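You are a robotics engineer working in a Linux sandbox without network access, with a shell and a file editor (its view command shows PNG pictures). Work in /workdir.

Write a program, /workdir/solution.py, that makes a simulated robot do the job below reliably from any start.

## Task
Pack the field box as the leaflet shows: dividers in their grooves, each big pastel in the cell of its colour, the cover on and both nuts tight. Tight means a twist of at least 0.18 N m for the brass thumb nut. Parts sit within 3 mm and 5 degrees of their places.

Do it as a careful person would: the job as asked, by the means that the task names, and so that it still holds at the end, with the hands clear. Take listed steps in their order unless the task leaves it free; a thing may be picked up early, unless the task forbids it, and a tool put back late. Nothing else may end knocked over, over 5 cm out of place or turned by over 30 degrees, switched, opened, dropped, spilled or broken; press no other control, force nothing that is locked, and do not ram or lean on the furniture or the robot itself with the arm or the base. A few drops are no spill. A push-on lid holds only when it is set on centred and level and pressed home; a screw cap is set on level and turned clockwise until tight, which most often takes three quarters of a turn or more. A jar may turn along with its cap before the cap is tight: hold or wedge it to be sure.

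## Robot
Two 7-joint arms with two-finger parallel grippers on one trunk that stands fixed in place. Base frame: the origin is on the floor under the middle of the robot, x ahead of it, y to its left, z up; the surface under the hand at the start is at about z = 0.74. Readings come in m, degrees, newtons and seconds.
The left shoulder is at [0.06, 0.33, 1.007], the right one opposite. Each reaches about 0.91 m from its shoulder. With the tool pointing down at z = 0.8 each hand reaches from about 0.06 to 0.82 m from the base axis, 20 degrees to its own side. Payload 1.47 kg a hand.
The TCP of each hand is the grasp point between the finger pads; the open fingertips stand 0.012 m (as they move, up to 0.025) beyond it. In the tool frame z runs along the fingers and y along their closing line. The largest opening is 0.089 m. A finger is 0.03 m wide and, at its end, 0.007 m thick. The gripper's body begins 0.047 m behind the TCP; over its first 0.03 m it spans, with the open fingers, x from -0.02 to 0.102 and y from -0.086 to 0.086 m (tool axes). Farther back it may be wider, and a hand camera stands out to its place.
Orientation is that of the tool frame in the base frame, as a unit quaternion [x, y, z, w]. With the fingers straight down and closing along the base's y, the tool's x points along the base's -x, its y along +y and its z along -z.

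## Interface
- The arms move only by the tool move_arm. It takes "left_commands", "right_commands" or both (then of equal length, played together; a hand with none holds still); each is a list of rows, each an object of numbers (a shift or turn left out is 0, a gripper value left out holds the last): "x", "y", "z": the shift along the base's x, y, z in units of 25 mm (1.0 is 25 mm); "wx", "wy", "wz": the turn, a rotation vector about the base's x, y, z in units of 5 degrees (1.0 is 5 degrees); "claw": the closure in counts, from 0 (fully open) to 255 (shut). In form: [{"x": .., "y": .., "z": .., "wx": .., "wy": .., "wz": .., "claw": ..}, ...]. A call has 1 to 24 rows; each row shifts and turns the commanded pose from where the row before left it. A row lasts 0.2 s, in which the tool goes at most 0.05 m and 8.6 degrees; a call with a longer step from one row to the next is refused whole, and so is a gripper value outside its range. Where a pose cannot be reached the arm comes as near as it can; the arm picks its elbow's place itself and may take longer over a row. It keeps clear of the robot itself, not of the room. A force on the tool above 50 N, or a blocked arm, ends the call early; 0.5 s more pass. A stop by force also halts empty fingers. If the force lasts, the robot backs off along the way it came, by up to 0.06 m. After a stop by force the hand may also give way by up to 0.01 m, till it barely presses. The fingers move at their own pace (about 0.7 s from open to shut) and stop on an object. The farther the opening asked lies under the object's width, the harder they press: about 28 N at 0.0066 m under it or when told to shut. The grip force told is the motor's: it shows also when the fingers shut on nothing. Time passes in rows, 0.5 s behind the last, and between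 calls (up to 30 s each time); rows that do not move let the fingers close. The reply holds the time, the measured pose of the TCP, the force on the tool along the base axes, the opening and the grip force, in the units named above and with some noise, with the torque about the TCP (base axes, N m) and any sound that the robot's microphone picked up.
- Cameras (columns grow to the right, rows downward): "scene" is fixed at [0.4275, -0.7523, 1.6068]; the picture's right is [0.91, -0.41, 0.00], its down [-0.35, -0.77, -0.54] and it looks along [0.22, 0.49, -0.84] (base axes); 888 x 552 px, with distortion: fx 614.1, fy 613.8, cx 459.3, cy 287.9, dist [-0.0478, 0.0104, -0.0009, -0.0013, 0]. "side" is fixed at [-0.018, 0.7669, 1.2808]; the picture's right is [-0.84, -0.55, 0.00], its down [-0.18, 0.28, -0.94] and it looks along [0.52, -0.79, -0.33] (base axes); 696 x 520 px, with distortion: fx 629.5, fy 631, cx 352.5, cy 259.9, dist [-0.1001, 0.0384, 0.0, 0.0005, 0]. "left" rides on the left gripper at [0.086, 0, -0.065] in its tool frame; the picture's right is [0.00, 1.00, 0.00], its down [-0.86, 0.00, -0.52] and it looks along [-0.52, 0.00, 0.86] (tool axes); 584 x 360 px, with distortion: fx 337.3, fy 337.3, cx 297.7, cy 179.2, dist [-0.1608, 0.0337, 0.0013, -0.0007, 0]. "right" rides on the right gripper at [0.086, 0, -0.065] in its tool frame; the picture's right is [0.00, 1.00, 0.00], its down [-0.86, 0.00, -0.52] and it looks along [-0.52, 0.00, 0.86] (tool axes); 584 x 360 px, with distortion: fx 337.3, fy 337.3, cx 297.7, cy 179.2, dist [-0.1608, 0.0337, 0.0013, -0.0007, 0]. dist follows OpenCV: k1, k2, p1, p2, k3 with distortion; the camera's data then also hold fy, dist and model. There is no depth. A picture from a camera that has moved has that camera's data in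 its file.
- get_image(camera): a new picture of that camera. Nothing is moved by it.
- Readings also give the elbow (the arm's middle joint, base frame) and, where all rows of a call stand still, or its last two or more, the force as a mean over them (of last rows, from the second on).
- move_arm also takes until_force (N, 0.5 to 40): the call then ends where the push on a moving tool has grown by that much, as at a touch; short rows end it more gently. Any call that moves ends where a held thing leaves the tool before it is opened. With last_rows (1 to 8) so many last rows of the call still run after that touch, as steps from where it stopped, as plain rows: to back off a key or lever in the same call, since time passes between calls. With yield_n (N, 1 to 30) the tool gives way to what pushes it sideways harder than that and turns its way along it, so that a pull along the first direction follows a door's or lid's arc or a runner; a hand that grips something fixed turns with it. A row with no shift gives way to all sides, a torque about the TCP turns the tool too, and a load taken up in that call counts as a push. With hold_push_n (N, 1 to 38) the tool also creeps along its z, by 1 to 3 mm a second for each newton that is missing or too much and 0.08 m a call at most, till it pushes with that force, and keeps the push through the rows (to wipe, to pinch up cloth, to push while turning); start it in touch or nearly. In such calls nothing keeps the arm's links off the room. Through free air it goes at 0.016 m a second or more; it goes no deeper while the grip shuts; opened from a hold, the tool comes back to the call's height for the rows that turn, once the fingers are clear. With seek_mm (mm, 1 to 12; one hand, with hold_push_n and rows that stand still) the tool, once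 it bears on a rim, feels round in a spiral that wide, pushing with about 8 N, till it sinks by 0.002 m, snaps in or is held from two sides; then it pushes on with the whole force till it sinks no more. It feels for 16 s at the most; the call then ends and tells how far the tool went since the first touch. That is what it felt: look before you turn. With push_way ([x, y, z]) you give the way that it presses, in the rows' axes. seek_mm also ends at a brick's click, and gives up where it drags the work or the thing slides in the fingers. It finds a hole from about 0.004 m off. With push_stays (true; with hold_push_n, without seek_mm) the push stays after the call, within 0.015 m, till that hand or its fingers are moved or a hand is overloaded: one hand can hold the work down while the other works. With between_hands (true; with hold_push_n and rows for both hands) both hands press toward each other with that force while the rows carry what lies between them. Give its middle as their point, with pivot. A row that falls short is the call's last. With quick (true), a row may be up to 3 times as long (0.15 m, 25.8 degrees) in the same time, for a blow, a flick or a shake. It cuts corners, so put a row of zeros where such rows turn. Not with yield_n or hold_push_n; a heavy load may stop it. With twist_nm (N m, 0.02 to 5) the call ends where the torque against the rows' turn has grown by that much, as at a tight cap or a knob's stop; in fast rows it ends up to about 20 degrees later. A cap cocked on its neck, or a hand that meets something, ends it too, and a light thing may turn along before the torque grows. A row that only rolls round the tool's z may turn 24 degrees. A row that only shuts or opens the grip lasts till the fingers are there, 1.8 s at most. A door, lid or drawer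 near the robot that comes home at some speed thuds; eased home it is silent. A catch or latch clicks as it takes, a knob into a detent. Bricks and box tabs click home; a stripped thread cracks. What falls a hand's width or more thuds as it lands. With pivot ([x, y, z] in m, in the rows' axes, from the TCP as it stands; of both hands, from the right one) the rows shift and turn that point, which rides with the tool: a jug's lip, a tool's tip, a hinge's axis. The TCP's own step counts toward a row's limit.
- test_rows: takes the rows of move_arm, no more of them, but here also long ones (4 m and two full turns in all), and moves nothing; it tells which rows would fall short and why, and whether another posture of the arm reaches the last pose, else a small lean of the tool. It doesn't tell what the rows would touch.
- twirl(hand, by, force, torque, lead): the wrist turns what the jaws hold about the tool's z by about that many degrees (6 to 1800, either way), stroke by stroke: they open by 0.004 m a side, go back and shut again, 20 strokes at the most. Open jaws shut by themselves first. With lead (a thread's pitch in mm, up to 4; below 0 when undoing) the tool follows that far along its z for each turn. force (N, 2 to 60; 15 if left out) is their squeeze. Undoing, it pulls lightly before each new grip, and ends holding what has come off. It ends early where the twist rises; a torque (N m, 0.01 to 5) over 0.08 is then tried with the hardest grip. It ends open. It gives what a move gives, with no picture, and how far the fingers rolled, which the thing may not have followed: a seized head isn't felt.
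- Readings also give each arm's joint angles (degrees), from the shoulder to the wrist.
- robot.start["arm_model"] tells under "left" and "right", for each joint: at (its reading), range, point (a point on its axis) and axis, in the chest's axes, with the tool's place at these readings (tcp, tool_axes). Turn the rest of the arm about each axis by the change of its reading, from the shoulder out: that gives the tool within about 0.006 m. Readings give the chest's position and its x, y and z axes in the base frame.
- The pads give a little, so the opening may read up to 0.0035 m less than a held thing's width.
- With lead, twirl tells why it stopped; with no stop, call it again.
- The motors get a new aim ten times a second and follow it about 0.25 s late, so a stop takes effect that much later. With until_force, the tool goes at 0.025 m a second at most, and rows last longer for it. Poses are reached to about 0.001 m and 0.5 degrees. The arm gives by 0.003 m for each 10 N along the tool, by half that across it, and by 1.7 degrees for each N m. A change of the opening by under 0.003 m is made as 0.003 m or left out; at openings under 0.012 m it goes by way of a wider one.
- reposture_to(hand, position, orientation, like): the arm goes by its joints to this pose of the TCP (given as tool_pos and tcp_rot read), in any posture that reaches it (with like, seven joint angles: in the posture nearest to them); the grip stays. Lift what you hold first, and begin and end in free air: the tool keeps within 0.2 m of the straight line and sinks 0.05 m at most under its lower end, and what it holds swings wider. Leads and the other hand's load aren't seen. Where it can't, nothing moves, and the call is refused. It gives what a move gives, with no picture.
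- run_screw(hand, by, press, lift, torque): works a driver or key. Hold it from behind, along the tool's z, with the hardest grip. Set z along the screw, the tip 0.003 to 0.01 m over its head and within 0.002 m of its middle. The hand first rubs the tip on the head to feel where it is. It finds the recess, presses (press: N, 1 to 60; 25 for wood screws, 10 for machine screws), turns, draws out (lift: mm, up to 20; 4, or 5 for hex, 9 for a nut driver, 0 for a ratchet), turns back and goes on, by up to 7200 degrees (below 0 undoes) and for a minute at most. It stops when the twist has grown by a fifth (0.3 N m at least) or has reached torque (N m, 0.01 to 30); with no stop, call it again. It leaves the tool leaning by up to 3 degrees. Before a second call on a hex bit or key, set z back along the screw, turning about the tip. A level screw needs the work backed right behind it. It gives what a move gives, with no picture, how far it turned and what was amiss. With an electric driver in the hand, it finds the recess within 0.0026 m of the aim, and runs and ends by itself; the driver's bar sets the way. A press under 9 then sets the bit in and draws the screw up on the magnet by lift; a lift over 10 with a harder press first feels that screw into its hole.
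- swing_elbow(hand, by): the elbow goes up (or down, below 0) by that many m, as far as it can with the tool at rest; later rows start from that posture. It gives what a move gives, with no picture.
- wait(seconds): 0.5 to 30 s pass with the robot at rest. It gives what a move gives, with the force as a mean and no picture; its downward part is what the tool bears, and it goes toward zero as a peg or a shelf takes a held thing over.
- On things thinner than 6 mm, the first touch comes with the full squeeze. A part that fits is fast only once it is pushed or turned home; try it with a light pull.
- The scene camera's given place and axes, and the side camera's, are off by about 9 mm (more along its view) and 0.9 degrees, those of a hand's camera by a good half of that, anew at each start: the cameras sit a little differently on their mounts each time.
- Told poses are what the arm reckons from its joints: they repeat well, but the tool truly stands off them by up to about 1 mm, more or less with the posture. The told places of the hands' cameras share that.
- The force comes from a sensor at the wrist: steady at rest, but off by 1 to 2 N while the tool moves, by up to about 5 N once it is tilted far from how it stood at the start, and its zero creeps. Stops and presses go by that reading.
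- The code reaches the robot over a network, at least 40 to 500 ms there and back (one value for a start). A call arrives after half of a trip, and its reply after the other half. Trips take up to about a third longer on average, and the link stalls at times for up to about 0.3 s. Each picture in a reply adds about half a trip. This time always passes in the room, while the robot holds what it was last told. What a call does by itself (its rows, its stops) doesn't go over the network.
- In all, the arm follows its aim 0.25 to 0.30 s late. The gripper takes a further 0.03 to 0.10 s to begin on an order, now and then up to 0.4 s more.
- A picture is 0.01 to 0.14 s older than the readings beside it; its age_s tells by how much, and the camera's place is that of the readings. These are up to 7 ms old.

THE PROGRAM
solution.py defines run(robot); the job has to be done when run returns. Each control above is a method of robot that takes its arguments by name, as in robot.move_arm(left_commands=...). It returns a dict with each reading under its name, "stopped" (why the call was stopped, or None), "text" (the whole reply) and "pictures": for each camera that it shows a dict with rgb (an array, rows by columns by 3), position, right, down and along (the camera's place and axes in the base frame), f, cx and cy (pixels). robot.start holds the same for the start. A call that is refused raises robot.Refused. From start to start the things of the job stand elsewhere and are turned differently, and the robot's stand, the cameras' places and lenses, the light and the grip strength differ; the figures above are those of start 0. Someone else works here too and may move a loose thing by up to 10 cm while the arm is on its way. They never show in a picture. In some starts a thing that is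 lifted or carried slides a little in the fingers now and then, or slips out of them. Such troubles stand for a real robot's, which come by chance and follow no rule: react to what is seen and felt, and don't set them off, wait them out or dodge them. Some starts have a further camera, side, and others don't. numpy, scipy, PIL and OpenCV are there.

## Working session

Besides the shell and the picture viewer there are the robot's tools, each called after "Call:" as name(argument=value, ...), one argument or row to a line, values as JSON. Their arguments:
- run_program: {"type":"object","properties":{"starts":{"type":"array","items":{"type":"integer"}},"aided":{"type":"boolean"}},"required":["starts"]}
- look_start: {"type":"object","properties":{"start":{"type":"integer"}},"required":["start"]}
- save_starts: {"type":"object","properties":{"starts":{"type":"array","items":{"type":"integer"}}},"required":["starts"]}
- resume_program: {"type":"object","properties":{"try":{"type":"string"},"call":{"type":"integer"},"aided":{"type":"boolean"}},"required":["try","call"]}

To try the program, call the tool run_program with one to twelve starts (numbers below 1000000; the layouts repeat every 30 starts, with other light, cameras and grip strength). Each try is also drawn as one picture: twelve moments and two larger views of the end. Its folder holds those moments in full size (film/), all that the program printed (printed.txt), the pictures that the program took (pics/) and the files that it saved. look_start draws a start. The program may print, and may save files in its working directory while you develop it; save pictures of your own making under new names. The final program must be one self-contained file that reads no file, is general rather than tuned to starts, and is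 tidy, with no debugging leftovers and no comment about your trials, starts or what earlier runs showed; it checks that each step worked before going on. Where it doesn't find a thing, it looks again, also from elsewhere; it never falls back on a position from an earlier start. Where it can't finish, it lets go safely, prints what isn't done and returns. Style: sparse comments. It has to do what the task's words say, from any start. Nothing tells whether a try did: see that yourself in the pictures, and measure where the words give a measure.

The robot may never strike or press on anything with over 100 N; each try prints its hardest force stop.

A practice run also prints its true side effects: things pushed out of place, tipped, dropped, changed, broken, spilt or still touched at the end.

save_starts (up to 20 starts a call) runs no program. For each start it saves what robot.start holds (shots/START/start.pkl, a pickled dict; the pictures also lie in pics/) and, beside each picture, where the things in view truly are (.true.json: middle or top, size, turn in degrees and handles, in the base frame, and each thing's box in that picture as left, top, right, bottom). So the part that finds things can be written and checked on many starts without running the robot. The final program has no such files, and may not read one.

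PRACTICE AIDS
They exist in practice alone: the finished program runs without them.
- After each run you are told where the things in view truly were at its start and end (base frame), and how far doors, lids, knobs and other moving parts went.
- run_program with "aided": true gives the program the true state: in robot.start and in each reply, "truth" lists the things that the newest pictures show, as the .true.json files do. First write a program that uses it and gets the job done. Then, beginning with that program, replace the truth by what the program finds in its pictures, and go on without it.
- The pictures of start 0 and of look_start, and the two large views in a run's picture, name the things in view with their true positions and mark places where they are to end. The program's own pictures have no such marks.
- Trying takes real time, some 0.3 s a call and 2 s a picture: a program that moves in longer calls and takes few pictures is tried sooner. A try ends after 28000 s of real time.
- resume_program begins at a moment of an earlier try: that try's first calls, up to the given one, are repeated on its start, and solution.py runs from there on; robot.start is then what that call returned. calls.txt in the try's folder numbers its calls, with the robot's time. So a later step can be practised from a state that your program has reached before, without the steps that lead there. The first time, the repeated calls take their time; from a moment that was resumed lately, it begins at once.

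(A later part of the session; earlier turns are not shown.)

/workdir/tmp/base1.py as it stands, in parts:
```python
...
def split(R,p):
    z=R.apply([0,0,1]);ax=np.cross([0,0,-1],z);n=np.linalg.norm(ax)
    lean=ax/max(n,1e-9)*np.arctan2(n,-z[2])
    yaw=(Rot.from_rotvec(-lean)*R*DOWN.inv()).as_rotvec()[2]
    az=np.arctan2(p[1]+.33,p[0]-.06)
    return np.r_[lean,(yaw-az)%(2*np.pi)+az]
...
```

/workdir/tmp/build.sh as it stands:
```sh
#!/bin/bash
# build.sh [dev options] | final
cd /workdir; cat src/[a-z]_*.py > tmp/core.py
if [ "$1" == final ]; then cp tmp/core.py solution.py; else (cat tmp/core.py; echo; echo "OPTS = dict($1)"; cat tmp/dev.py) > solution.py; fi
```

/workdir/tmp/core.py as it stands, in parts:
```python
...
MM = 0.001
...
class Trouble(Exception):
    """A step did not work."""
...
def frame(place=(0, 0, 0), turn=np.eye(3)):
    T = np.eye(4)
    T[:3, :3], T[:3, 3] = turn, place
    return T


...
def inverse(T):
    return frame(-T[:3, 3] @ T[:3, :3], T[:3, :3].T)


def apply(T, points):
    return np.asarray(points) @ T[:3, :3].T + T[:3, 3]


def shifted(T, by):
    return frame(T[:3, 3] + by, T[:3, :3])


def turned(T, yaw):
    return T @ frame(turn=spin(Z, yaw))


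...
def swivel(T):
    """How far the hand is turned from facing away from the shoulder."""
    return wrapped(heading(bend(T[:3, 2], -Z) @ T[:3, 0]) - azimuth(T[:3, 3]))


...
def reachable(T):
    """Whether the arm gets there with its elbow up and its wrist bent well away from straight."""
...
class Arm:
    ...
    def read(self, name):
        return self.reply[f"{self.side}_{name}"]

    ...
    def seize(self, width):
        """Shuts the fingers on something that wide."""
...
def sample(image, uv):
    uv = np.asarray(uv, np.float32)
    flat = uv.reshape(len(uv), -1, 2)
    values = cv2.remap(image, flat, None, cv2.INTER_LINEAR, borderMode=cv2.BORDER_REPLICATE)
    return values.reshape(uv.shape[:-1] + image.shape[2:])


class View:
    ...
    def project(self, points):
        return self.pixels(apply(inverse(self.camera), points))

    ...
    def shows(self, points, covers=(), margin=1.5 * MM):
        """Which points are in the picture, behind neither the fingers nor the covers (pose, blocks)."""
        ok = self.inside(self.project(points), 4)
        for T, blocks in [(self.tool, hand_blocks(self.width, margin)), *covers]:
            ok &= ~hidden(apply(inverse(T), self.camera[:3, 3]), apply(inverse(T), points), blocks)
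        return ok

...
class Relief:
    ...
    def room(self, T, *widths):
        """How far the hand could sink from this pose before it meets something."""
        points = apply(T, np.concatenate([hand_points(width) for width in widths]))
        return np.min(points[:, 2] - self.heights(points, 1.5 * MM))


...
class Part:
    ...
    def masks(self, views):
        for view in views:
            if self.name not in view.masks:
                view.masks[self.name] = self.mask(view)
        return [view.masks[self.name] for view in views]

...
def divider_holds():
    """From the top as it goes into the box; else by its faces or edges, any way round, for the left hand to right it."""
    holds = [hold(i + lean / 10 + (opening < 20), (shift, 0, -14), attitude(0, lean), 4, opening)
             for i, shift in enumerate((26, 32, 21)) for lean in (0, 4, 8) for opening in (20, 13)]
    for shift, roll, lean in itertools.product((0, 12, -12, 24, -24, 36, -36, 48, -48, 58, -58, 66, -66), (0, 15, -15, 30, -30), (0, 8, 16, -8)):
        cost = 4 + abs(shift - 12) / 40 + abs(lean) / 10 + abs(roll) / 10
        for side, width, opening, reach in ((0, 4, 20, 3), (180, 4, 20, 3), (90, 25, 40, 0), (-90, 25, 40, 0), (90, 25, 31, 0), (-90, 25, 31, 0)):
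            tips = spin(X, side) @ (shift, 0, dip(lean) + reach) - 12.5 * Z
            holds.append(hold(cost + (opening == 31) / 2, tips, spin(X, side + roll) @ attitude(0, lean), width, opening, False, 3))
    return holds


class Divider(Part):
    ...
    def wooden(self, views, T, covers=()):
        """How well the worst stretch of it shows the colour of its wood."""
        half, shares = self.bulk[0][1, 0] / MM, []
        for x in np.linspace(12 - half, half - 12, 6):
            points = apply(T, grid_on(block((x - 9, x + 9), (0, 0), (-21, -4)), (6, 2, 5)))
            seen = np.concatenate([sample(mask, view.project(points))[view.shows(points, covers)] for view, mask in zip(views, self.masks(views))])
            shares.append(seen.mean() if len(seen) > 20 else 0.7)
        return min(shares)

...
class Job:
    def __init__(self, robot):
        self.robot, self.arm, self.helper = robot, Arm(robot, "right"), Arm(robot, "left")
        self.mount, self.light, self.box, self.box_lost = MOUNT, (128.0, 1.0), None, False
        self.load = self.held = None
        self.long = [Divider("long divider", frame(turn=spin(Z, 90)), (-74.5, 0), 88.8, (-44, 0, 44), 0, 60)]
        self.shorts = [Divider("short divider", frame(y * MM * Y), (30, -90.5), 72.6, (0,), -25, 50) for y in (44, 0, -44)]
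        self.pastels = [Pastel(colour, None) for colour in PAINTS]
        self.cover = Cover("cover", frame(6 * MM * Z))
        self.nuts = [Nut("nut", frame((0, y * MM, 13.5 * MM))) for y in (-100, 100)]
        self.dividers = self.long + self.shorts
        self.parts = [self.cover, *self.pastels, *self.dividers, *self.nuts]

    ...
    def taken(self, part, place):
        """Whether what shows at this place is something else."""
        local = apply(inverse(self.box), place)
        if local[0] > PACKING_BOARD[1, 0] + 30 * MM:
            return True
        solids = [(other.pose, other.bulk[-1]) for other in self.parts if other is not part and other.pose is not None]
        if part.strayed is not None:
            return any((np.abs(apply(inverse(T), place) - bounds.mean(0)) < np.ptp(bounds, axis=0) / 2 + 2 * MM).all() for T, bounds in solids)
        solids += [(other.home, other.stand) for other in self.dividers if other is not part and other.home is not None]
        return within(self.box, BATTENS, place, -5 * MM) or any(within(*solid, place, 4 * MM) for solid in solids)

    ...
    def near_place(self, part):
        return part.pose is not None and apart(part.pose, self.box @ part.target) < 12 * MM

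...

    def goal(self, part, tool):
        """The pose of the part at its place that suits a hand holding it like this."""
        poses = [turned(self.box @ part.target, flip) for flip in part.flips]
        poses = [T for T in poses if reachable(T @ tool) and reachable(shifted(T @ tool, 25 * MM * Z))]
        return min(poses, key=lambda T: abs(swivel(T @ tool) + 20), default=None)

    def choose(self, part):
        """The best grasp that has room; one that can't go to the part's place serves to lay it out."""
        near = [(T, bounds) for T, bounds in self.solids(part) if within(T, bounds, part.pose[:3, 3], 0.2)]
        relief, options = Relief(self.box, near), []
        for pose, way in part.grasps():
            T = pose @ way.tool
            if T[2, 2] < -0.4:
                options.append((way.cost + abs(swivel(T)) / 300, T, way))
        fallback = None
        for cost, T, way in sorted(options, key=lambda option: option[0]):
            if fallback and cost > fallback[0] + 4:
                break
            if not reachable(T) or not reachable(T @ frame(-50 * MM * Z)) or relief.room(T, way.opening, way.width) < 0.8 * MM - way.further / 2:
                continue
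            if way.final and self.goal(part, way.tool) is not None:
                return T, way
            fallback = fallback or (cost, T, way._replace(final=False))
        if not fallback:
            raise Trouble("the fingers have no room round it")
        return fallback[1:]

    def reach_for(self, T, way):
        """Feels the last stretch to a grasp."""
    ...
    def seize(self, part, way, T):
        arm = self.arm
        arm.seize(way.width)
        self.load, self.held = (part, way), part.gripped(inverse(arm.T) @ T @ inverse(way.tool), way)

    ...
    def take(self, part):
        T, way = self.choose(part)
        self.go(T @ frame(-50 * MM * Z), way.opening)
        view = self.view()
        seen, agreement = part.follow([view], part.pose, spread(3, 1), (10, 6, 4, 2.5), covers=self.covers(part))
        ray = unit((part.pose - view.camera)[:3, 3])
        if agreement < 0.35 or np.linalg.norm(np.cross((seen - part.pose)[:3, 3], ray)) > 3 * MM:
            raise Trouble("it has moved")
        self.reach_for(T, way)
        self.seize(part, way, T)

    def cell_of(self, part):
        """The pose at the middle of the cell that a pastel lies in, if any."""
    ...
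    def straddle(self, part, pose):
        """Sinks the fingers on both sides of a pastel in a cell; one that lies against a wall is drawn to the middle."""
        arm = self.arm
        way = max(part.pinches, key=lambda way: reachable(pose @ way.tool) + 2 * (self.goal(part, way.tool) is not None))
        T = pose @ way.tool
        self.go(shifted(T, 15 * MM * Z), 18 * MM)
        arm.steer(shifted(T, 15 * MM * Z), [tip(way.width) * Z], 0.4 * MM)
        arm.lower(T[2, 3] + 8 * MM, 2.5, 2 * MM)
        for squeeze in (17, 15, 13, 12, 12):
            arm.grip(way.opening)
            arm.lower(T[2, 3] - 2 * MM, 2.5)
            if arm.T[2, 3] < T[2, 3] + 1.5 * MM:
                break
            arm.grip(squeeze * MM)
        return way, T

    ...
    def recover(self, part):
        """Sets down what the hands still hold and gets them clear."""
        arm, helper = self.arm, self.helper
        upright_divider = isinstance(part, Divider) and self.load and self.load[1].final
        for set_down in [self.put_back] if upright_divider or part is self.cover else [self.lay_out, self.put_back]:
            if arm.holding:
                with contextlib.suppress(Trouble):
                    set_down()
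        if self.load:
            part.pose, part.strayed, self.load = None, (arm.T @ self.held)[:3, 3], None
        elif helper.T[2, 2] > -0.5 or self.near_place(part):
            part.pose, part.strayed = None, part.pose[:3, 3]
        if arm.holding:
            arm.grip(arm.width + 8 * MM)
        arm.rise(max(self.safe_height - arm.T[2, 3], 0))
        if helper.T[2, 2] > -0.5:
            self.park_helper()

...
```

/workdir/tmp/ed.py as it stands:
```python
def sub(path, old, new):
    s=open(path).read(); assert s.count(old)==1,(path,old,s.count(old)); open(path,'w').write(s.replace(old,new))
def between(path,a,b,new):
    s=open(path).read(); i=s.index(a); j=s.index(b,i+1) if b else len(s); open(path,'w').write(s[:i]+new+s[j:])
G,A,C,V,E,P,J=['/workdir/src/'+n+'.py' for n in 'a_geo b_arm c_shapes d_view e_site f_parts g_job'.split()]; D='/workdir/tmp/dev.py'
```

```bash
cd /workdir/tmp && cat > e12.py <<'E'
from ed import *
sub(J,'''    def goal(self, part, tool):
        """The pose of the part at its place that suits a hand holding it like this."""
        poses = [turned(self.box @ part.target, flip) for flip in part.flips]
        poses = [T for T in poses if reachable(T @ tool) and reachable(shifted(T @ tool, 25 * MM * Z))]
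        return min(poses, key=lambda T: abs(swivel(T @ tool) + 20), default=None)
''','''    def goals(self, part, tool):
        """The poses of the part at its place that a hand holding it like this can reach."""
        poses = [turned(self.box @ part.target, flip) for flip in part.flips]
        return [T for T in poses if reachable(T @ tool) and reachable(shifted(T @ tool, 25 * MM * Z))]

    def goal(self, part, tool):
        poses = self.goals(part, tool) or [turned(self.box @ part.target, flip) for flip in part.flips]
        return min(poses, key=lambda T: abs(swivel(T @ tool) + 20))
''')
sub(J,'''                options.append((way.cost + abs(swivel(T)) / 300, T, way))
''','''                misses = sum(np.abs((T - missed)[:3] / (0.15, 0.15, 0.15, 7 * MM)).max() < 1 for missed in self.missed)
                options.append((way.cost + abs(swivel(T)) / 300 + 1.5 * misses, T, way))
''')
sub(J,'''            if not reachable(T) or not reachable(T @ frame(-50 * MM * Z)) or relief.room(T, way.opening, way.width) < 0.8 * MM - way.further / 2:
                continue
            if way.final and self.goal(part, way.tool) is not None:
''','''            if not (reachable(T) and reachable(T @ frame(-50 * MM * Z))):
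                continue
            if relief.room(T, way.opening, way.width) < 0.8 * MM - way.further / 2:
                continue
            if way.final and self.goals(part, way.tool):
''')
sub(J,'''2 * (self.goal(part, way.tool) is not None))''','''2 * bool(self.goals(part, way.tool)))''')
sub(J,'''            raise Trouble("it has moved")
        self.reach_for(T, way)
        self.seize(part, way, T)
''','''            raise Trouble("it has moved")
        self.reach_for(T, way)
        self.seize(part, way, T)
        self.missed = []
''')
sub(J,'''        T, way = self.choose(part)
''','''        T, way = self.choose(part)
        self.missed.append(T)
''')
sub(J,'''        self.load = self.held = None
''','''        self.load, self.held, self.missed = None, None, []
''')
sub(J,'''        elif helper.T[2, 2] > -0.5 or self.near_place(part):
''','''        elif part.pose is not None and (handing_over or self.near_place(part)):
''')
sub(J,'''        if helper.T[2, 2] > -0.5:
''','''        if handing_over:
''')
sub(J,'''        arm, helper = self.arm, self.helper
        upright_divider''','''        arm, handing_over = self.arm, self.helper.T[2, 2] > -0.5
        upright_divider''')
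sub(J,'''            return any((np.abs(apply(inverse(T), place) - bounds.mean(0)) < np.ptp(bounds, axis=0) / 2 + 2 * MM).all() for T, bounds in solids)
''','''            return any((np.abs(apply(inverse(T), place) - bounds.mean(0)) < np.ptp(bounds, axis=0) / 2 + 2 * MM).all()
                       for T, bounds in solids)
''')
sub(P,'''    for shift, roll, lean in itertools.product((0, 12, -12, 24, -24, 36, -36, 48, -48, 58, -58, 66, -66), (0, 15, -15, 30, -30), (0, 8, 16, -8)):
''','''    shifts = (0, 12, -12, 24, -24, 36, -36, 48, -48, 58, -58, 66, -66)
    sides = ((0, 4, 20, 3), (180, 4, 20, 3), (90, 25, 40, 0), (-90, 25, 40, 0), (90, 25, 31, 0), (-90, 25, 31, 0))
    for shift, roll, lean in itertools.product(shifts, (0, 15, -15, 30, -30), (0, 8, 16, -8)):
''')
sub(P,'''in ((0, 4, 20, 3), (180, 4, 20, 3), (90, 25, 40, 0), (-90, 25, 40, 0), (90, 25, 31, 0), (-90, 25, 31, 0)):''','''in sides:''')
sub(P,'''            seen = np.concatenate([sample(mask, view.project(points))[view.shows(points, covers)] for view, mask in zip(views, self.masks(views))])
''','''            seen = np.concatenate([sample(mask, view.project(points))[view.shows(points, covers)]
                                   for view, mask in zip(views, self.masks(views))])
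''')
E
python e12.py; cd ..; cat src/[a-z]_*.py > tmp/core.py; python -m pyflakes tmp/core.py 2>&1 | head; python - <<'E'
import re,ast
s=open('/workdir/tmp/core.py').read()
names=set()
for n in ast.walk(ast.parse(s)):
    if isinstance(n,(ast.FunctionDef,ast.ClassDef)): names.add(n.name)
    if isinstance(n,ast.Name) and isinstance(n.ctx,ast.Store): names.add(n.id)
print([n for n in names if len(re.findall(r'\b'+n+r'\b',s))<2])
print(max(map(len,s.split('\n'))), len(s.split('\n')))
E
bash tmp/build.sh "limit=4200" && python -c "import ast;ast.parse(open('solution.py').read())"
```

```text
python3.13: No module named pyflakes
[]
136 1620
```

Call:
run_program(
  starts=[45,46,47,48,49,50],
  aided=true,
)

```text
start 45: the program ran to its end; ended at 1606 s after 691 calls; force stops 0; side effects: none; picture: runs/031_start45/film.png
truly, at the start (base frame, m): long divider middle [0.598, -0.2, 0.763], turned -90.0 degrees; short divider middle [0.613, 0.06, 0.763], turned -90.0 degrees; short divider middle [0.555, 0.06, 0.763], turned -90.0 degrees; short divider middle [0.568, -0.46, 0.763], turned -90.0 degrees; big yellow pastel middle [0.668, -0.484, 0.761], turned 0.0 degrees; big orange pastel middle [0.643, -0.595, 0.757], turned -40.0 degrees; big red pastel middle [0.668, -0.37, 0.761], turned 0.0 degrees; big brown pastel middle [0.768, -0.427, 0.761], turned 0.0 degrees; big green pastel middle [0.494, -0.42, 0.75], turned -105.0 degrees; big teal pastel middle [0.768, -0.37, 0.761], turned 0.0 degrees; big blue pastel middle [0.767, -0.484, 0.761], turned 0.0 degrees; big purple pastel middle [0.668, -0.427, 0.761], turned 0.0 degrees; field box cover middle [0.741, 0.055, 0.767], turned -90.0 degrees; brass thumb nut middle [0.536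, -0.276, 0.758], turned 153.0 degrees; brass thumb nut middle [0.566, -0.068, 0.758], turned 65.0 degrees; packing board middle [0.673, -0.2, 0.749], turned -90.0 degrees
truly, at the end (base frame, m): long divider middle [0.73, -0.201, 0.771], turned 90.0 degrees; short divider middle [0.73, -0.157, 0.771], turned 180.0 degrees; short divider middle [0.729, -0.201, 0.771], turned 180.0 degrees; short divider middle [0.729, -0.244, 0.771], turned 0.0 degrees; big yellow pastel middle [0.695, -0.133, 0.769], turned -1.0 degrees; big orange pastel middle [0.695, -0.18, 0.769], turned 1.0 degrees; big red pastel middle [0.695, -0.222, 0.769], turned -1.0 degrees; big brown pastel middle [0.693, -0.268, 0.77], turned 1.0 degrees; big green pastel middle [0.766, -0.136, 0.769], turned -180.0 degrees; big teal pastel middle [0.766, -0.177, 0.769], turned 1.0 degrees; big blue pastel middle [0.766, -0.222, 0.769], turned -1.0 degrees; big purple pastel middle [0.766, -0.267, 0.769], turned 2.0 degrees; field box cover middle [0.73, -0.201, 0.801], turned -90.0 degrees; brass thumb nut middle [0.73, -0.101, 0.798], turned 147.0 degrees; brass thumb nut middle [0.73, -0.3, 0.798], turned 7.0 degrees; walnut field box middle [0.73, -0.201, 0.777], turned -90.0 degrees
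The field box is packed.

start 46: the program ran to its end; ended at 1296 s after 739 calls; force stops 0; side effects: none; picture: runs/031_start46/film.png
truly, at the start (base frame, m): long divider middle [0.598, -0.2, 0.763], turned -90.0 degrees; short divider middle [0.613, 0.06, 0.763], turned -90.0 degrees; short divider middle [0.555, 0.06, 0.763], turned -90.0 degrees; short divider middle [0.568, -0.46, 0.763], turned -90.0 degrees; big yellow pastel middle [0.668, -0.484, 0.761], turned 0.0 degrees; big orange pastel middle [0.723, -0.623, 0.75], turned 179.0 degrees; big red pastel middle [0.668, -0.37, 0.761], turned 0.0 degrees; big brown pastel middle [0.768, -0.427, 0.761], turned 0.0 degrees; big green pastel middle [0.743, -0.54, 0.761], turned 179.0 degrees; big teal pastel middle [0.605, -0.399, 0.761], turned -93.0 degrees; big blue pastel middle [0.605, -0.599, 0.751], turned 12.0 degrees; big purple pastel middle [0.668, -0.427, 0.761], turned 0.0 degrees; field box cover middle [0.735, 0.143, 0.767], turned -99.0 degrees; brass thumb nut middle [0.503, -0.084, 0.751], turned -31.0 degrees; brass thumb nut middle [0.502, -0.14, 0.75], turned -179.0 degrees; packing board middle [0.673, -0.2, 0.749], turned -90.0 degrees
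truly, at the end (base frame, m): long divider middle [0.731, -0.199, 0.771], turned 90.0 degrees; short divider middle [0.73, -0.156, 0.771], turned -180.0 degrees; short divider middle [0.73, -0.199, 0.771], turned -180.0 degrees; short divider middle [0.731, -0.243, 0.771], turned 0.0 degrees; big yellow pastel middle [0.696, -0.133, 0.769], turned 0.0 degrees; big orange pastel middle [0.695, -0.177, 0.769], turned -179.0 degrees; big red pastel middle [0.697, -0.222, 0.769], turned 1.0 degrees; big brown pastel middle [0.695, -0.266, 0.77], turned -1.0 degrees; big green pastel middle [0.767, -0.134, 0.769], turned 179.0 degrees; big teal pastel middle [0.767, -0.178, 0.769], turned 2.0 degrees; big blue pastel middle [0.767, -0.22, 0.77], turned -179.0 degrees; big purple pastel middle [0.766, -0.265, 0.769], turned -1.0 degrees; field box cover middle [0.734, 0.149, 0.767], turned -98.0 degrees; brass thumb nut middle [0.503, -0.084, 0.751], turned -31.0 degrees; brass thumb nut middle [0.502, -0.14, 0.75], turned -179.0 degrees; blue painting t-shirt middle [0.953, -0.022, 0.784], its own corners (two of the hem, then the upper outer ends) [[1.047, -0.014, 0.744], [0.943, -0.04, 0.742], [1.034, 0.107, 0.752], [1.022, -0.082, 0.741]], the middle of its top edge [0.843, 0.01, 0.745], 12% lying open
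cover: there is no free spot to set it down
cover: there is no free spot to set it down
cover: there is no free spot to set it down
cover: there is no free spot to set it down
cover: there is no free spot to set it down
cover: there is no free spot to set it down
cover: there is no free spot to set it down
cover: there is no free spot to set it down
cover: there is no free spot to set it down
cover: there is no free spot to set it down
cover: there is no free spot to set it down
cover: the fingers have no room round it
Not done: cover, nut, nut

start 47: the program ran to its end; ended at 1122 s after 626 calls; force stops 0; side effects: none; picture: runs/031_start47/film.png
truly, at the start (base frame, m): long divider middle [0.548, -0.3, 0.763], turned -90.0 degrees; short divider middle [0.563, -0.04, 0.763], turned -90.0 degrees; short divider middle [0.505, -0.04, 0.763], turned -90.0 degrees; short divider middle [0.518, -0.56, 0.763], turned -90.0 degrees; big yellow pastel middle [0.493, -0.719, 0.751], turned 141.0 degrees; big orange pastel middle [0.479, -0.558, 0.761], turned -114.0 degrees; big red pastel middle [0.653, -0.463, 0.761], turned -95.0 degrees; big brown pastel middle [0.57, -0.456, 0.761], turned -82.0 degrees; big green pastel middle [0.654, -0.608, 0.761], turned 101.0 degrees; big teal pastel middle [0.736, -0.497, 0.761], turned -166.0 degrees; big blue pastel middle [0.717, -0.584, 0.761], turned 0.0 degrees; big purple pastel middle [0.569, -0.537, 0.761], turned 172.0 degrees; field box cover middle [0.691, -0.045, 0.767], turned -90.0 degrees; brass thumb nut middle [0.508, -0.317, 0.758], turned 171.0 degrees; brass thumb nut middle [0.51, -0.437, 0.758], turned -33.0 degrees; packing board middle [0.623, -0.3, 0.749], turned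 -90.0 degrees
truly, at the end (base frame, m): long divider middle [0.681, -0.3, 0.771], turned 90.0 degrees; short divider middle [0.68, -0.256, 0.771], turned -180.0 degrees; short divider middle [0.68, -0.344, 0.771], turned -180.0 degrees; short divider middle [0.681, -0.299, 0.771], turned 0.0 degrees; big yellow pastel middle [0.487, -0.45, 0.762], turned 103.0 degrees; big orange pastel middle [0.646, -0.279, 0.77], turned 0.0 degrees; big red pastel middle [0.645, -0.321, 0.769], turned 1.0 degrees; big brown pastel middle [0.645, -0.366, 0.77], turned 1.0 degrees; big green pastel middle [0.717, -0.233, 0.769], turned -180.0 degrees; big teal pastel middle [0.716, -0.278, 0.769], turned 180.0 degrees; big blue pastel middle [0.718, -0.322, 0.769], turned 0.0 degrees; big purple pastel middle [0.717, -0.365, 0.769], turned -178.0 degrees; field box cover middle [0.691, -0.045, 0.767], turned -90.0 degrees; brass thumb nut middle [0.508, -0.317, 0.758], turned 171.0 degrees; brass thumb nut middle [0.51, -0.436, 0.758], turned -33.0 degrees; packing board middle [0.623, -0.3, 0.749], turned -90.0 degrees
yellow pastel: the fingers met something
yellow pastel: the fingers met something
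yellow pastel: the fingers met something
yellow pastel: the fingers met something
yellow pastel: the fingers met something
yellow pastel: the fingers met something
yellow pastel: the fingers met something
yellow pastel: the fingers met something
yellow pastel: the fingers met something
yellow pastel: the fingers met something
yellow pastel: the fingers met something
Not done: cover, yellow pastel, nut, nut

start 48: the program ran to its end; ended at 938 s after 524 calls; force stops 0; side effects: none; picture: runs/031_start48/film.png
truly, at the start (base frame, m): long divider middle [0.598, -0.25, 0.763], turned -90.0 degrees; short divider middle [0.613, 0.01, 0.763], turned -90.0 degrees; short divider middle [0.555, 0.01, 0.763], turned -90.0 degrees; short divider middle [0.568, -0.51, 0.763], turned -90.0 degrees; big yellow pastel middle [0.522, -0.486, 0.761], turned 147.0 degrees; big orange pastel middle [0.776, -0.644, 0.75], turned -4.0 degrees; big red pastel middle [0.696, -0.399, 0.761], turned 147.0 degrees; big brown pastel middle [0.768, -0.477, 0.761], turned 0.0 degrees; big green pastel middle [0.583, -0.624, 0.761], turned 137.0 degrees; big teal pastel middle [0.768, -0.42, 0.761], turned 0.0 degrees; big blue pastel middle [0.691, -0.589, 0.761], turned 7.0 degrees; big purple pastel middle [0.668, -0.477, 0.761], turned 0.0 degrees; field box cover middle [0.741, 0.005, 0.767], turned -90.0 degrees; brass thumb nut middle [0.455, -0.119, 0.747], turned -28.0 degrees; brass thumb nut middle [0.456, -0.262, 0.747], turned -67.0 degrees
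truly, at the end (base frame, m): long divider middle [0.73, -0.25, 0.771], turned 90.0 degrees; short divider middle [0.73, -0.206, 0.771], turned -180.0 degrees; short divider middle [0.73, -0.294, 0.771], turned -180.0 degrees; short divider middle [0.73, -0.251, 0.771], turned 0.0 degrees; big yellow pastel middle [0.694, -0.184, 0.769], turned 179.0 degrees; big orange pastel middle [0.776, -0.644, 0.75], turned -4.0 degrees; big red pastel middle [0.695, -0.271, 0.769], turned -180.0 degrees; big brown pastel middle [0.696, -0.317, 0.77], turned -1.0 degrees; big green pastel middle [0.767, -0.184, 0.769], turned 179.0 degrees; big teal pastel middle [0.767, -0.228, 0.769], turned 0.0 degrees; big blue pastel middle [0.766, -0.272, 0.769], turned 2.0 degrees; big purple pastel middle [0.768, -0.316, 0.769], turned 2.0 degrees; field box cover middle [0.741, 0.005, 0.767], turned -90.0 degrees; brass thumb nut middle [0.455, -0.119, 0.747], turned -28.0 degrees; brass thumb nut middle [0.456, -0.262, 0.747], turned -67.0 degrees; field box leaflet middle [0.953, -0.464, 0.873], turned -90.0 degrees
orange pastel: the fingers have no room round it
orange pastel: the fingers have no room round it
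orange pastel: the fingers have no room round it
orange pastel: the fingers have no room round it
orange pastel: the fingers have no room round it
orange pastel: the fingers have no room round it
orange pastel: the fingers have no room round it
orange pastel: the fingers have no room round it
orange pastel: the fingers have no room round it
orange pastel: the fingers have no room round it
orange pastel: the fingers have no room round it
orange pastel: the fingers have no room round it
Not done: cover, orange pastel, nut, nut

start 49: the program ran to its end; ended at 1378 s after 676 calls; force stops 0; side effects: none; picture: runs/031_start49/film.png
truly, at the start (base frame, m): long divider middle [0.598, -0.2, 0.763], turned -90.0 degrees; short divider middle [0.613, 0.06, 0.763], turned -90.0 degrees; short divider middle [0.555, 0.06, 0.763], turned -90.0 degrees; short divider middle [0.568, -0.46, 0.763], turned -90.0 degrees; big yellow pastel middle [0.668, -0.484, 0.761], turned 0.0 degrees; big orange pastel middle [0.609, -0.548, 0.761], turned 82.0 degrees; big red pastel middle [0.668, -0.37, 0.761], turned 0.0 degrees; big brown pastel middle [0.768, -0.427, 0.761], turned 0.0 degrees; big green pastel middle [0.692, -0.619, 0.75], turned -150.0 degrees; big teal pastel middle [0.768, -0.37, 0.761], turned 0.0 degrees; big blue pastel middle [0.734, -0.539, 0.761], turned -79.0 degrees; big purple pastel middle [0.668, -0.427, 0.761], turned 0.0 degrees; field box cover middle [0.741, 0.055, 0.767], turned -90.0 degrees; brass thumb nut middle [0.46, -0.116, 0.747], turned 159.0 degrees; brass thumb nut middle [0.451, -0.192, 0.747], turned 90.0 degrees
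truly, at the end (base frame, m): long divider middle [0.73, -0.199, 0.771], turned 90.0 degrees; short divider middle [0.73, -0.155, 0.771], turned -180.0 degrees; short divider middle [0.73, -0.242, 0.771], turned -180.0 degrees; short divider middle [0.73, -0.198, 0.771], turned 0.0 degrees; big yellow pastel middle [0.695, -0.133, 0.769], turned 0.0 degrees; big orange pastel middle [0.694, -0.176, 0.769], turned 179.0 degrees; big red pastel middle [0.696, -0.221, 0.769], turned 0.0 degrees; big brown pastel middle [0.694, -0.265, 0.77], turned 2.0 degrees; big green pastel middle [0.766, -0.134, 0.769], turned -180.0 degrees; big teal pastel middle [0.767, -0.178, 0.77], turned 0.0 degrees; big blue pastel middle [0.767, -0.222, 0.769], turned 0.0 degrees; big purple pastel middle [0.767, -0.264, 0.769], turned 0.0 degrees; field box cover middle [0.73, -0.199, 0.801], turned -90.0 degrees; brass thumb nut middle [0.73, -0.099, 0.798], turned 112.0 degrees; brass thumb nut middle [0.731, -0.298, 0.798], turned -5.0 degrees; walnut field box middle [0.73, -0.199, 0.777], turned -90.0 degrees
nut: it slipped out of the fingers
The field box is packed.

start 50: the program ran to its end; ended at 1541 s after 701 calls; force stops 0; side effects: none; picture: runs/031_start50/film.png
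truly, at the start (base frame, m): long divider middle [0.598, -0.2, 0.763], turned -90.0 degrees; short divider middle [0.613, 0.06, 0.763], turned -90.0 degrees; short divider middle [0.555, 0.06, 0.763], turned -90.0 degrees; short divider middle [0.568, -0.46, 0.763], turned -90.0 degrees; big yellow pastel middle [0.711, -0.534, 0.761], turned 28.0 degrees; big orange pastel middle [0.745, -0.594, 0.75], turned -173.0 degrees; big red pastel middle [0.668, -0.37, 0.761], turned 0.0 degrees; big brown pastel middle [0.768, -0.427, 0.761], turned 0.0 degrees; big green pastel middle [0.634, -0.555, 0.762], turned 74.0 degrees; big teal pastel middle [0.768, -0.37, 0.761], turned 0.0 degrees; big blue pastel middle [0.805, -0.5, 0.761], turned -67.0 degrees; big purple pastel middle [0.668, -0.427, 0.761], turned 0.0 degrees; field box cover middle [0.741, 0.055, 0.767], turned -90.0 degrees; brass thumb nut middle [0.471, -0.184, 0.747], turned 163.0 degrees; brass thumb nut middle [0.544, -0.051, 0.758], turned 11.0 degrees; packing board middle [0.673, -0.2, 0.749], turned -90.0 degrees
truly, at the end (base frame, m): long divider middle [0.73, -0.2, 0.771], turned 90.0 degrees; short divider middle [0.73, -0.156, 0.771], turned -179.0 degrees; short divider middle [0.73, -0.2, 0.771], turned -180.0 degrees; short divider middle [0.73, -0.243, 0.771], turned 1.0 degrees; big yellow pastel middle [0.694, -0.134, 0.77], turned 1.0 degrees; big orange pastel middle [0.696, -0.178, 0.769], turned 0.0 degrees; big red pastel middle [0.696, -0.222, 0.77], turned 1.0 degrees; big brown pastel middle [0.695, -0.267, 0.77], turned 2.0 degrees; big green pastel middle [0.766, -0.134, 0.769], turned -177.0 degrees; big teal pastel middle [0.767, -0.178, 0.769], turned 1.0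 degrees; big blue pastel middle [0.767, -0.221, 0.769], turned 1.0 degrees; big purple pastel middle [0.766, -0.264, 0.769], turned 1.0 degrees; field box cover middle [0.73, -0.199, 0.801], turned -90.0 degrees; brass thumb nut middle [0.73, -0.1, 0.798], turned 143.0 degrees; brass thumb nut middle [0.732, -0.299, 0.798], turned -47.0 degrees; walnut field box middle [0.731, -0.2, 0.777], turned -89.0 degrees
The field box is packed.
```

```bash
cd /workdir; awk '/== cover/{f=1} f' runs/031_start46/log.txt | grep -v steered | cut -c1-190 | head -22; echo ...; awk '/== yellow/{f=1} f' runs/031_start47/log.txt | grep -v steered | cut -c1-190 | head -42; echo ...; awk '/== orange/{f=1} f' runs/031_start48/log.txt | grep -v steered | cut -c1-190 | head -5; head -2 runs/031_start48/log.txt | cut -c1-100
```

```text
== cover call 523 t=870 real=1120
  located cover (735.1 142.9 755.9 y171.2 p0.1 t0.2)  ERR(0.1 -0.1 -0.6 y0.2 tilt0)
  chose 2.40 [729.9 143.7 776.0|-6.9 -45.4 -8.8] rel [-5.3 0.0 20.1|0.0 -46.0 0.0] (0.08, 0.089, False, 0.0) [ 41  64   0  48 -18  37  63]
    533 r grip 0.0 -> 80.0 F [-0.9, 0.8, 2.7] z 778.8
    534 r move [729.5 144.1 788.6|-7.3 -45.6 -9.1] e [ 0.3 -0.7 -4.2] [0.  0.3 0. ] F [0.4, 0.4, -2.9] w 80.0  [ 48  76 -16  41 -33  40  78]
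  !! lay_out: there is no free spot to set it down
    539 r feel [728.8 144.7 778.9|-7.3 -46.0 -9.1] e [-0.4 -0.1  2.1] [-0.  -0.1  0. ] F [1.3, 1.1, -1.0] w 80.0 TOUCH 
    540 r grip 89.0 -> 88.8 F [0.5, 0.5, -1.2] z 778.9
== cover call 542 t=905 real=1161
   sight cover strayed 2 views to 106 r 0.03 (735.0 143.7 756.1 y171.2 p0.0 t0.2)  ERR(0.1 -0.3 -0.4 y0.2 tilt0) cpu 5
  located cover (735.0 143.7 756.1 y171.2 p0.0 t0.2)  ERR(0.1 -0.3 -0.4 y0.2 tilt0)
  chose 2.40 [729.9 144.5 776.2|-6.9 -45.4 -8.9] rel [-5.3 0.0 20.1|0.0 -46.0 0.0] (0.08, 0.089, False, 0.0) [ 41  63  -1  48 -17  37  62]
    552 r grip 0.0 -> 80.0 F [1.4, 2.3, 1.0] z 778.9
    553 r move [730.0 144.6 790.2|-6.7 -45.4 -8.6] e [ 0.1  0.  -2.7] [ 0.   0.1 -0. ] F [0.3, 0.5, -3.2] w 80.0  [ 48  76 -19  41 -29  39  76]
  !! lay_out: there is no free spot to set it down
    558 r feel [729.7 144.5 779.0|-6.7 -45.5 -8.6] e [-0.2 -0.1  2.1] [ 0.  0. -0.] F [0.9, -0.2, -0.2] w 80.0 TOUCH 
    559 r grip 89.0 -> 88.8 F [0.7, 0.4, -1.2] z 778.9
== cover call 561 t=944 real=1206
   sight cover strayed 2 views to 109 r 0.03 (734.7 143.5 756.1 y171.3 p0.1 t0.1)  ERR(-0.3 -0.5 -0.4 y0.3 tilt0) cpu 5
  located cover (734.7 143.5 756.1 y171.3 p0.1 t0.1)  ERR(-0.3 -0.5 -0.4 y0.3 tilt0)
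  chose 2.40 [729.5 144.3 776.2|-6.9 -45.4 -8.8] rel [-5.3 0.0 20.1|0.0 -46.0 0.0] (0.08, 0.089, False, 0.0) [ 43  64  -4  48 -14  36  61]
    571 r grip 0.0 -> 80.0 F [0.4, 0.9, 1.5] z 778.8
...
== yellow pastel call 355 t=622 real=856
   sight yellow pastel  2 views to 64 r 0.03 None  cpu 0
   sight yellow pastel  2 views to 64 r 0.13 None  cpu 0
   sight yellow pastel  3 views to 67 r 0.5 None  cpu 1
all; missing ['yellow pastel']
   sight yellow pastel strayed 3 views to 67 r 0.5 (493.9 -719.1 750.6 y138.9 p2.9 t3.0)  ERR(0.9 -0.1 -0.4 y-2.1 tilt101) cpu 4
   sight yellow pastel strayed 2 views to 69 r 0.03 (493.3 -718.8 749.2 y140.8 p-0.0 t0.0)  ERR(0.3 0.2 -1.8 y-0.2 tilt101) cpu 1
   sight nut  2 views to 69 r 0.03 None  cpu 0
  located yellow pastel (493.3 -718.8 749.2 y140.8 p-0.0 t0.0)  ERR(0.3 0.2 -1.8 y-0.2 tilt101)
  chose 1.17 [502.8 -726.5 773.0|-11.4 -14.0 -39.2] rel [12.2 0.0 23.8|0.0 -18.0 0.0] (0.0225, 0.034, False, 0.0) [-47  21  13 113 -11  34  14]
    376 r grip 0.0 -> 21.2 F [-0.1, -0.2, 0.7] z 773.5
    381 r feel [493.8 -463.0 798.1|-17.9 0.4 -90.2] e [-0.3 -0.6 16.1] [ 0.2  0.3 -0.3] F [-0.6, 0.0, 1.2] w 20.8 TOUCH 
    382 r grip 34.0 -> 34.8 F [-0.4, 0.3, 0.6] z 798.1
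== yellow pastel call 383 t=685 real=921
   sight yellow pastel strayed 2 views to 72 r 0.03 (487.4 -449.3 760.2 y102.8 p0.0 t0.0)  ERR(0.4 0.7 -1.8 y-0.2 tilt74) cpu 1
  located yellow pastel (487.4 -449.3 760.2 y102.8 p0.0 t0.0)  ERR(0.4 0.7 -1.8 y-0.2 tilt74)
  chose 0.00 [487.0 -447.6 784.0|-17.6 -4.0 -77.2] rel [-1.8 0.0 23.8|0.0 -18.0 0.0] (0.0225, 0.034, True, 0.0) [-16  14   8 116 -18  49  94]
    393 r feel [487.5 -445.7 793.6|-17.4 -4.3 -77.2] e [0.5 1.9 9.6] [ 0.1 -0.3  0.1] F [-1.1, 1.0, 2.2] w 34.0 TOUCH 
  !! take: the fingers met something
== yellow pastel call 394 t=702 real=941
   sight yellow pastel strayed 2 views to 75 r 0.03 (487.6 -449.9 760.2 y103.1 p0.0 t0.0)  ERR(0.6 0.1 -1.8 y0.1 tilt74) cpu 2
  located yellow pastel (487.6 -449.9 760.2 y103.1 p0.0 t0.0)  ERR(0.6 0.1 -1.8 y0.1 tilt74)
  chose 0.00 [488.0 -451.6 784.0|17.5 4.1 103.1] rel [-1.8 0.0 23.8|0.0 -18.0 0.0] (0.0225, 0.034, True, 0.0) [-13  12   6 122 -18  42  83]
    403 r feel [489.2 -454.2 791.4|17.5 3.9 103.2] e [ 1.2 -2.6  7.4] [-0.  -0.2  0. ] F [-2.1, -0.7, 1.1] w 33.5 TOUCH 
  !! take: the fingers met something
== yellow pastel call 404 t=724 real=964
   sight yellow pastel strayed 2 views to 78 r 0.03 (487.6 -449.5 760.2 y103.3 p0.0 t0.0)  ERR(0.6 0.5 -1.8 y0.3 tilt74) cpu 2
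  located yellow pastel (487.6 -449.5 760.2 y103.3 p0.0 t0.0)  ERR(0.6 0.5 -1.8 y0.3 tilt74)
  chose 0.40 [487.4 -448.9 783.5|-5.8 -1.4 -76.7] rel [-0.6 0.0 23.4|0.0 -6.0 0.0] (0.0225, 0.034, True, 0.0) [-40  15  35 122 -29  44  90]
    413 r feel [487.8 -448.1 792.2|-5.8 -0.8 -76.7] e [0.4 0.8 8.7] [ 0.1  0.5 -0. ] F [-0.6, 0.8, 0.7] w 34.4 TOUCH 
  !! take: the fingers met something
== yellow pastel call 414 t=745 real=985
   sight yellow pastel strayed 2 views to 81 r 0.03 (487.5 -449.2 760.2 y103.5 p0.0 t0.0)  ERR(0.5 0.8 -1.8 y0.5 tilt74) cpu 2
  located yellow pastel (487.5 -449.2 760.2 y103.5 p0.0 t0.0)  ERR(0.5 0.8 -1.8 y0.5 tilt74)
  chose 0.40 [487.6 -449.8 783.5|5.8 1.4 103.5] rel [-0.6 0.0 23.4|0.0 -6.0 0.0] (0.0225, 0.034, True, 0.0) [-46  16  41 122 -31  45  92]
    423 r feel [488.2 -451.0 791.4|5.7 1.5 103.5] e [ 0.6 -1.2  7.9] [-0.1  0.1  0. ] F [-1.2, 0.1, 0.8] w 34.4 TOUCH 
  !! take: the fingers met something
== yellow pastel call 424 t=765 real=1006
      426 reposture_to None t=770 [0.5794, -0.2503, 0.9807] [  8  10   0 102   0  67   9] []
   sight yellow pastel strayed 2 views to 84 r 0.03 (487.4 -449.4 760.2 y103.2 p0.0 t0.0)  ERR(0.4 0.6 -1.8 y0.2 tilt74) cpu 2
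  located yellow pastel (487.4 -449.4 760.2 y103.2 p0.0 t0.0)  ERR(0.4 0.6 -1.8 y0.2 tilt74)
  chose 0.58 [486.2 -444.3 784.0|17.5 4.1 103.2] rel [5.2 0.0 23.8|0.0 -18.0 0.0] (0.0225, 0.034, True, 0.0) [ -2  12  -4 122 -15  41  80]
...
== orange pastel call 366 t=683 real=914
  located orange pastel (776.9 -644.1 749.5 y-3.5 p0.0 t0.0)  ERR(0.9 -0.1 -0.5 y0.5 tilt0)
  !! choose: the fingers have no room round it
== orange pastel call 371 t=695 real=923
  located orange pastel (775.9 -644.1 749.5 y-3.5 p-0.0 t0.0)  ERR(-0.1 -0.1 -0.5 y0.5 tilt0)
    1 l move [349.9 398.8 999.9|0.0 -0.1 180.1] e [-0.1 -1.2 -0.1] [0. 0. 0.] F [0.2, -0.1, 0.0] w 8
      3 reposture_to None t=9 [0.5799, -0.2498, 0.9802] [  7  10   1 102   0  67   9] []
```

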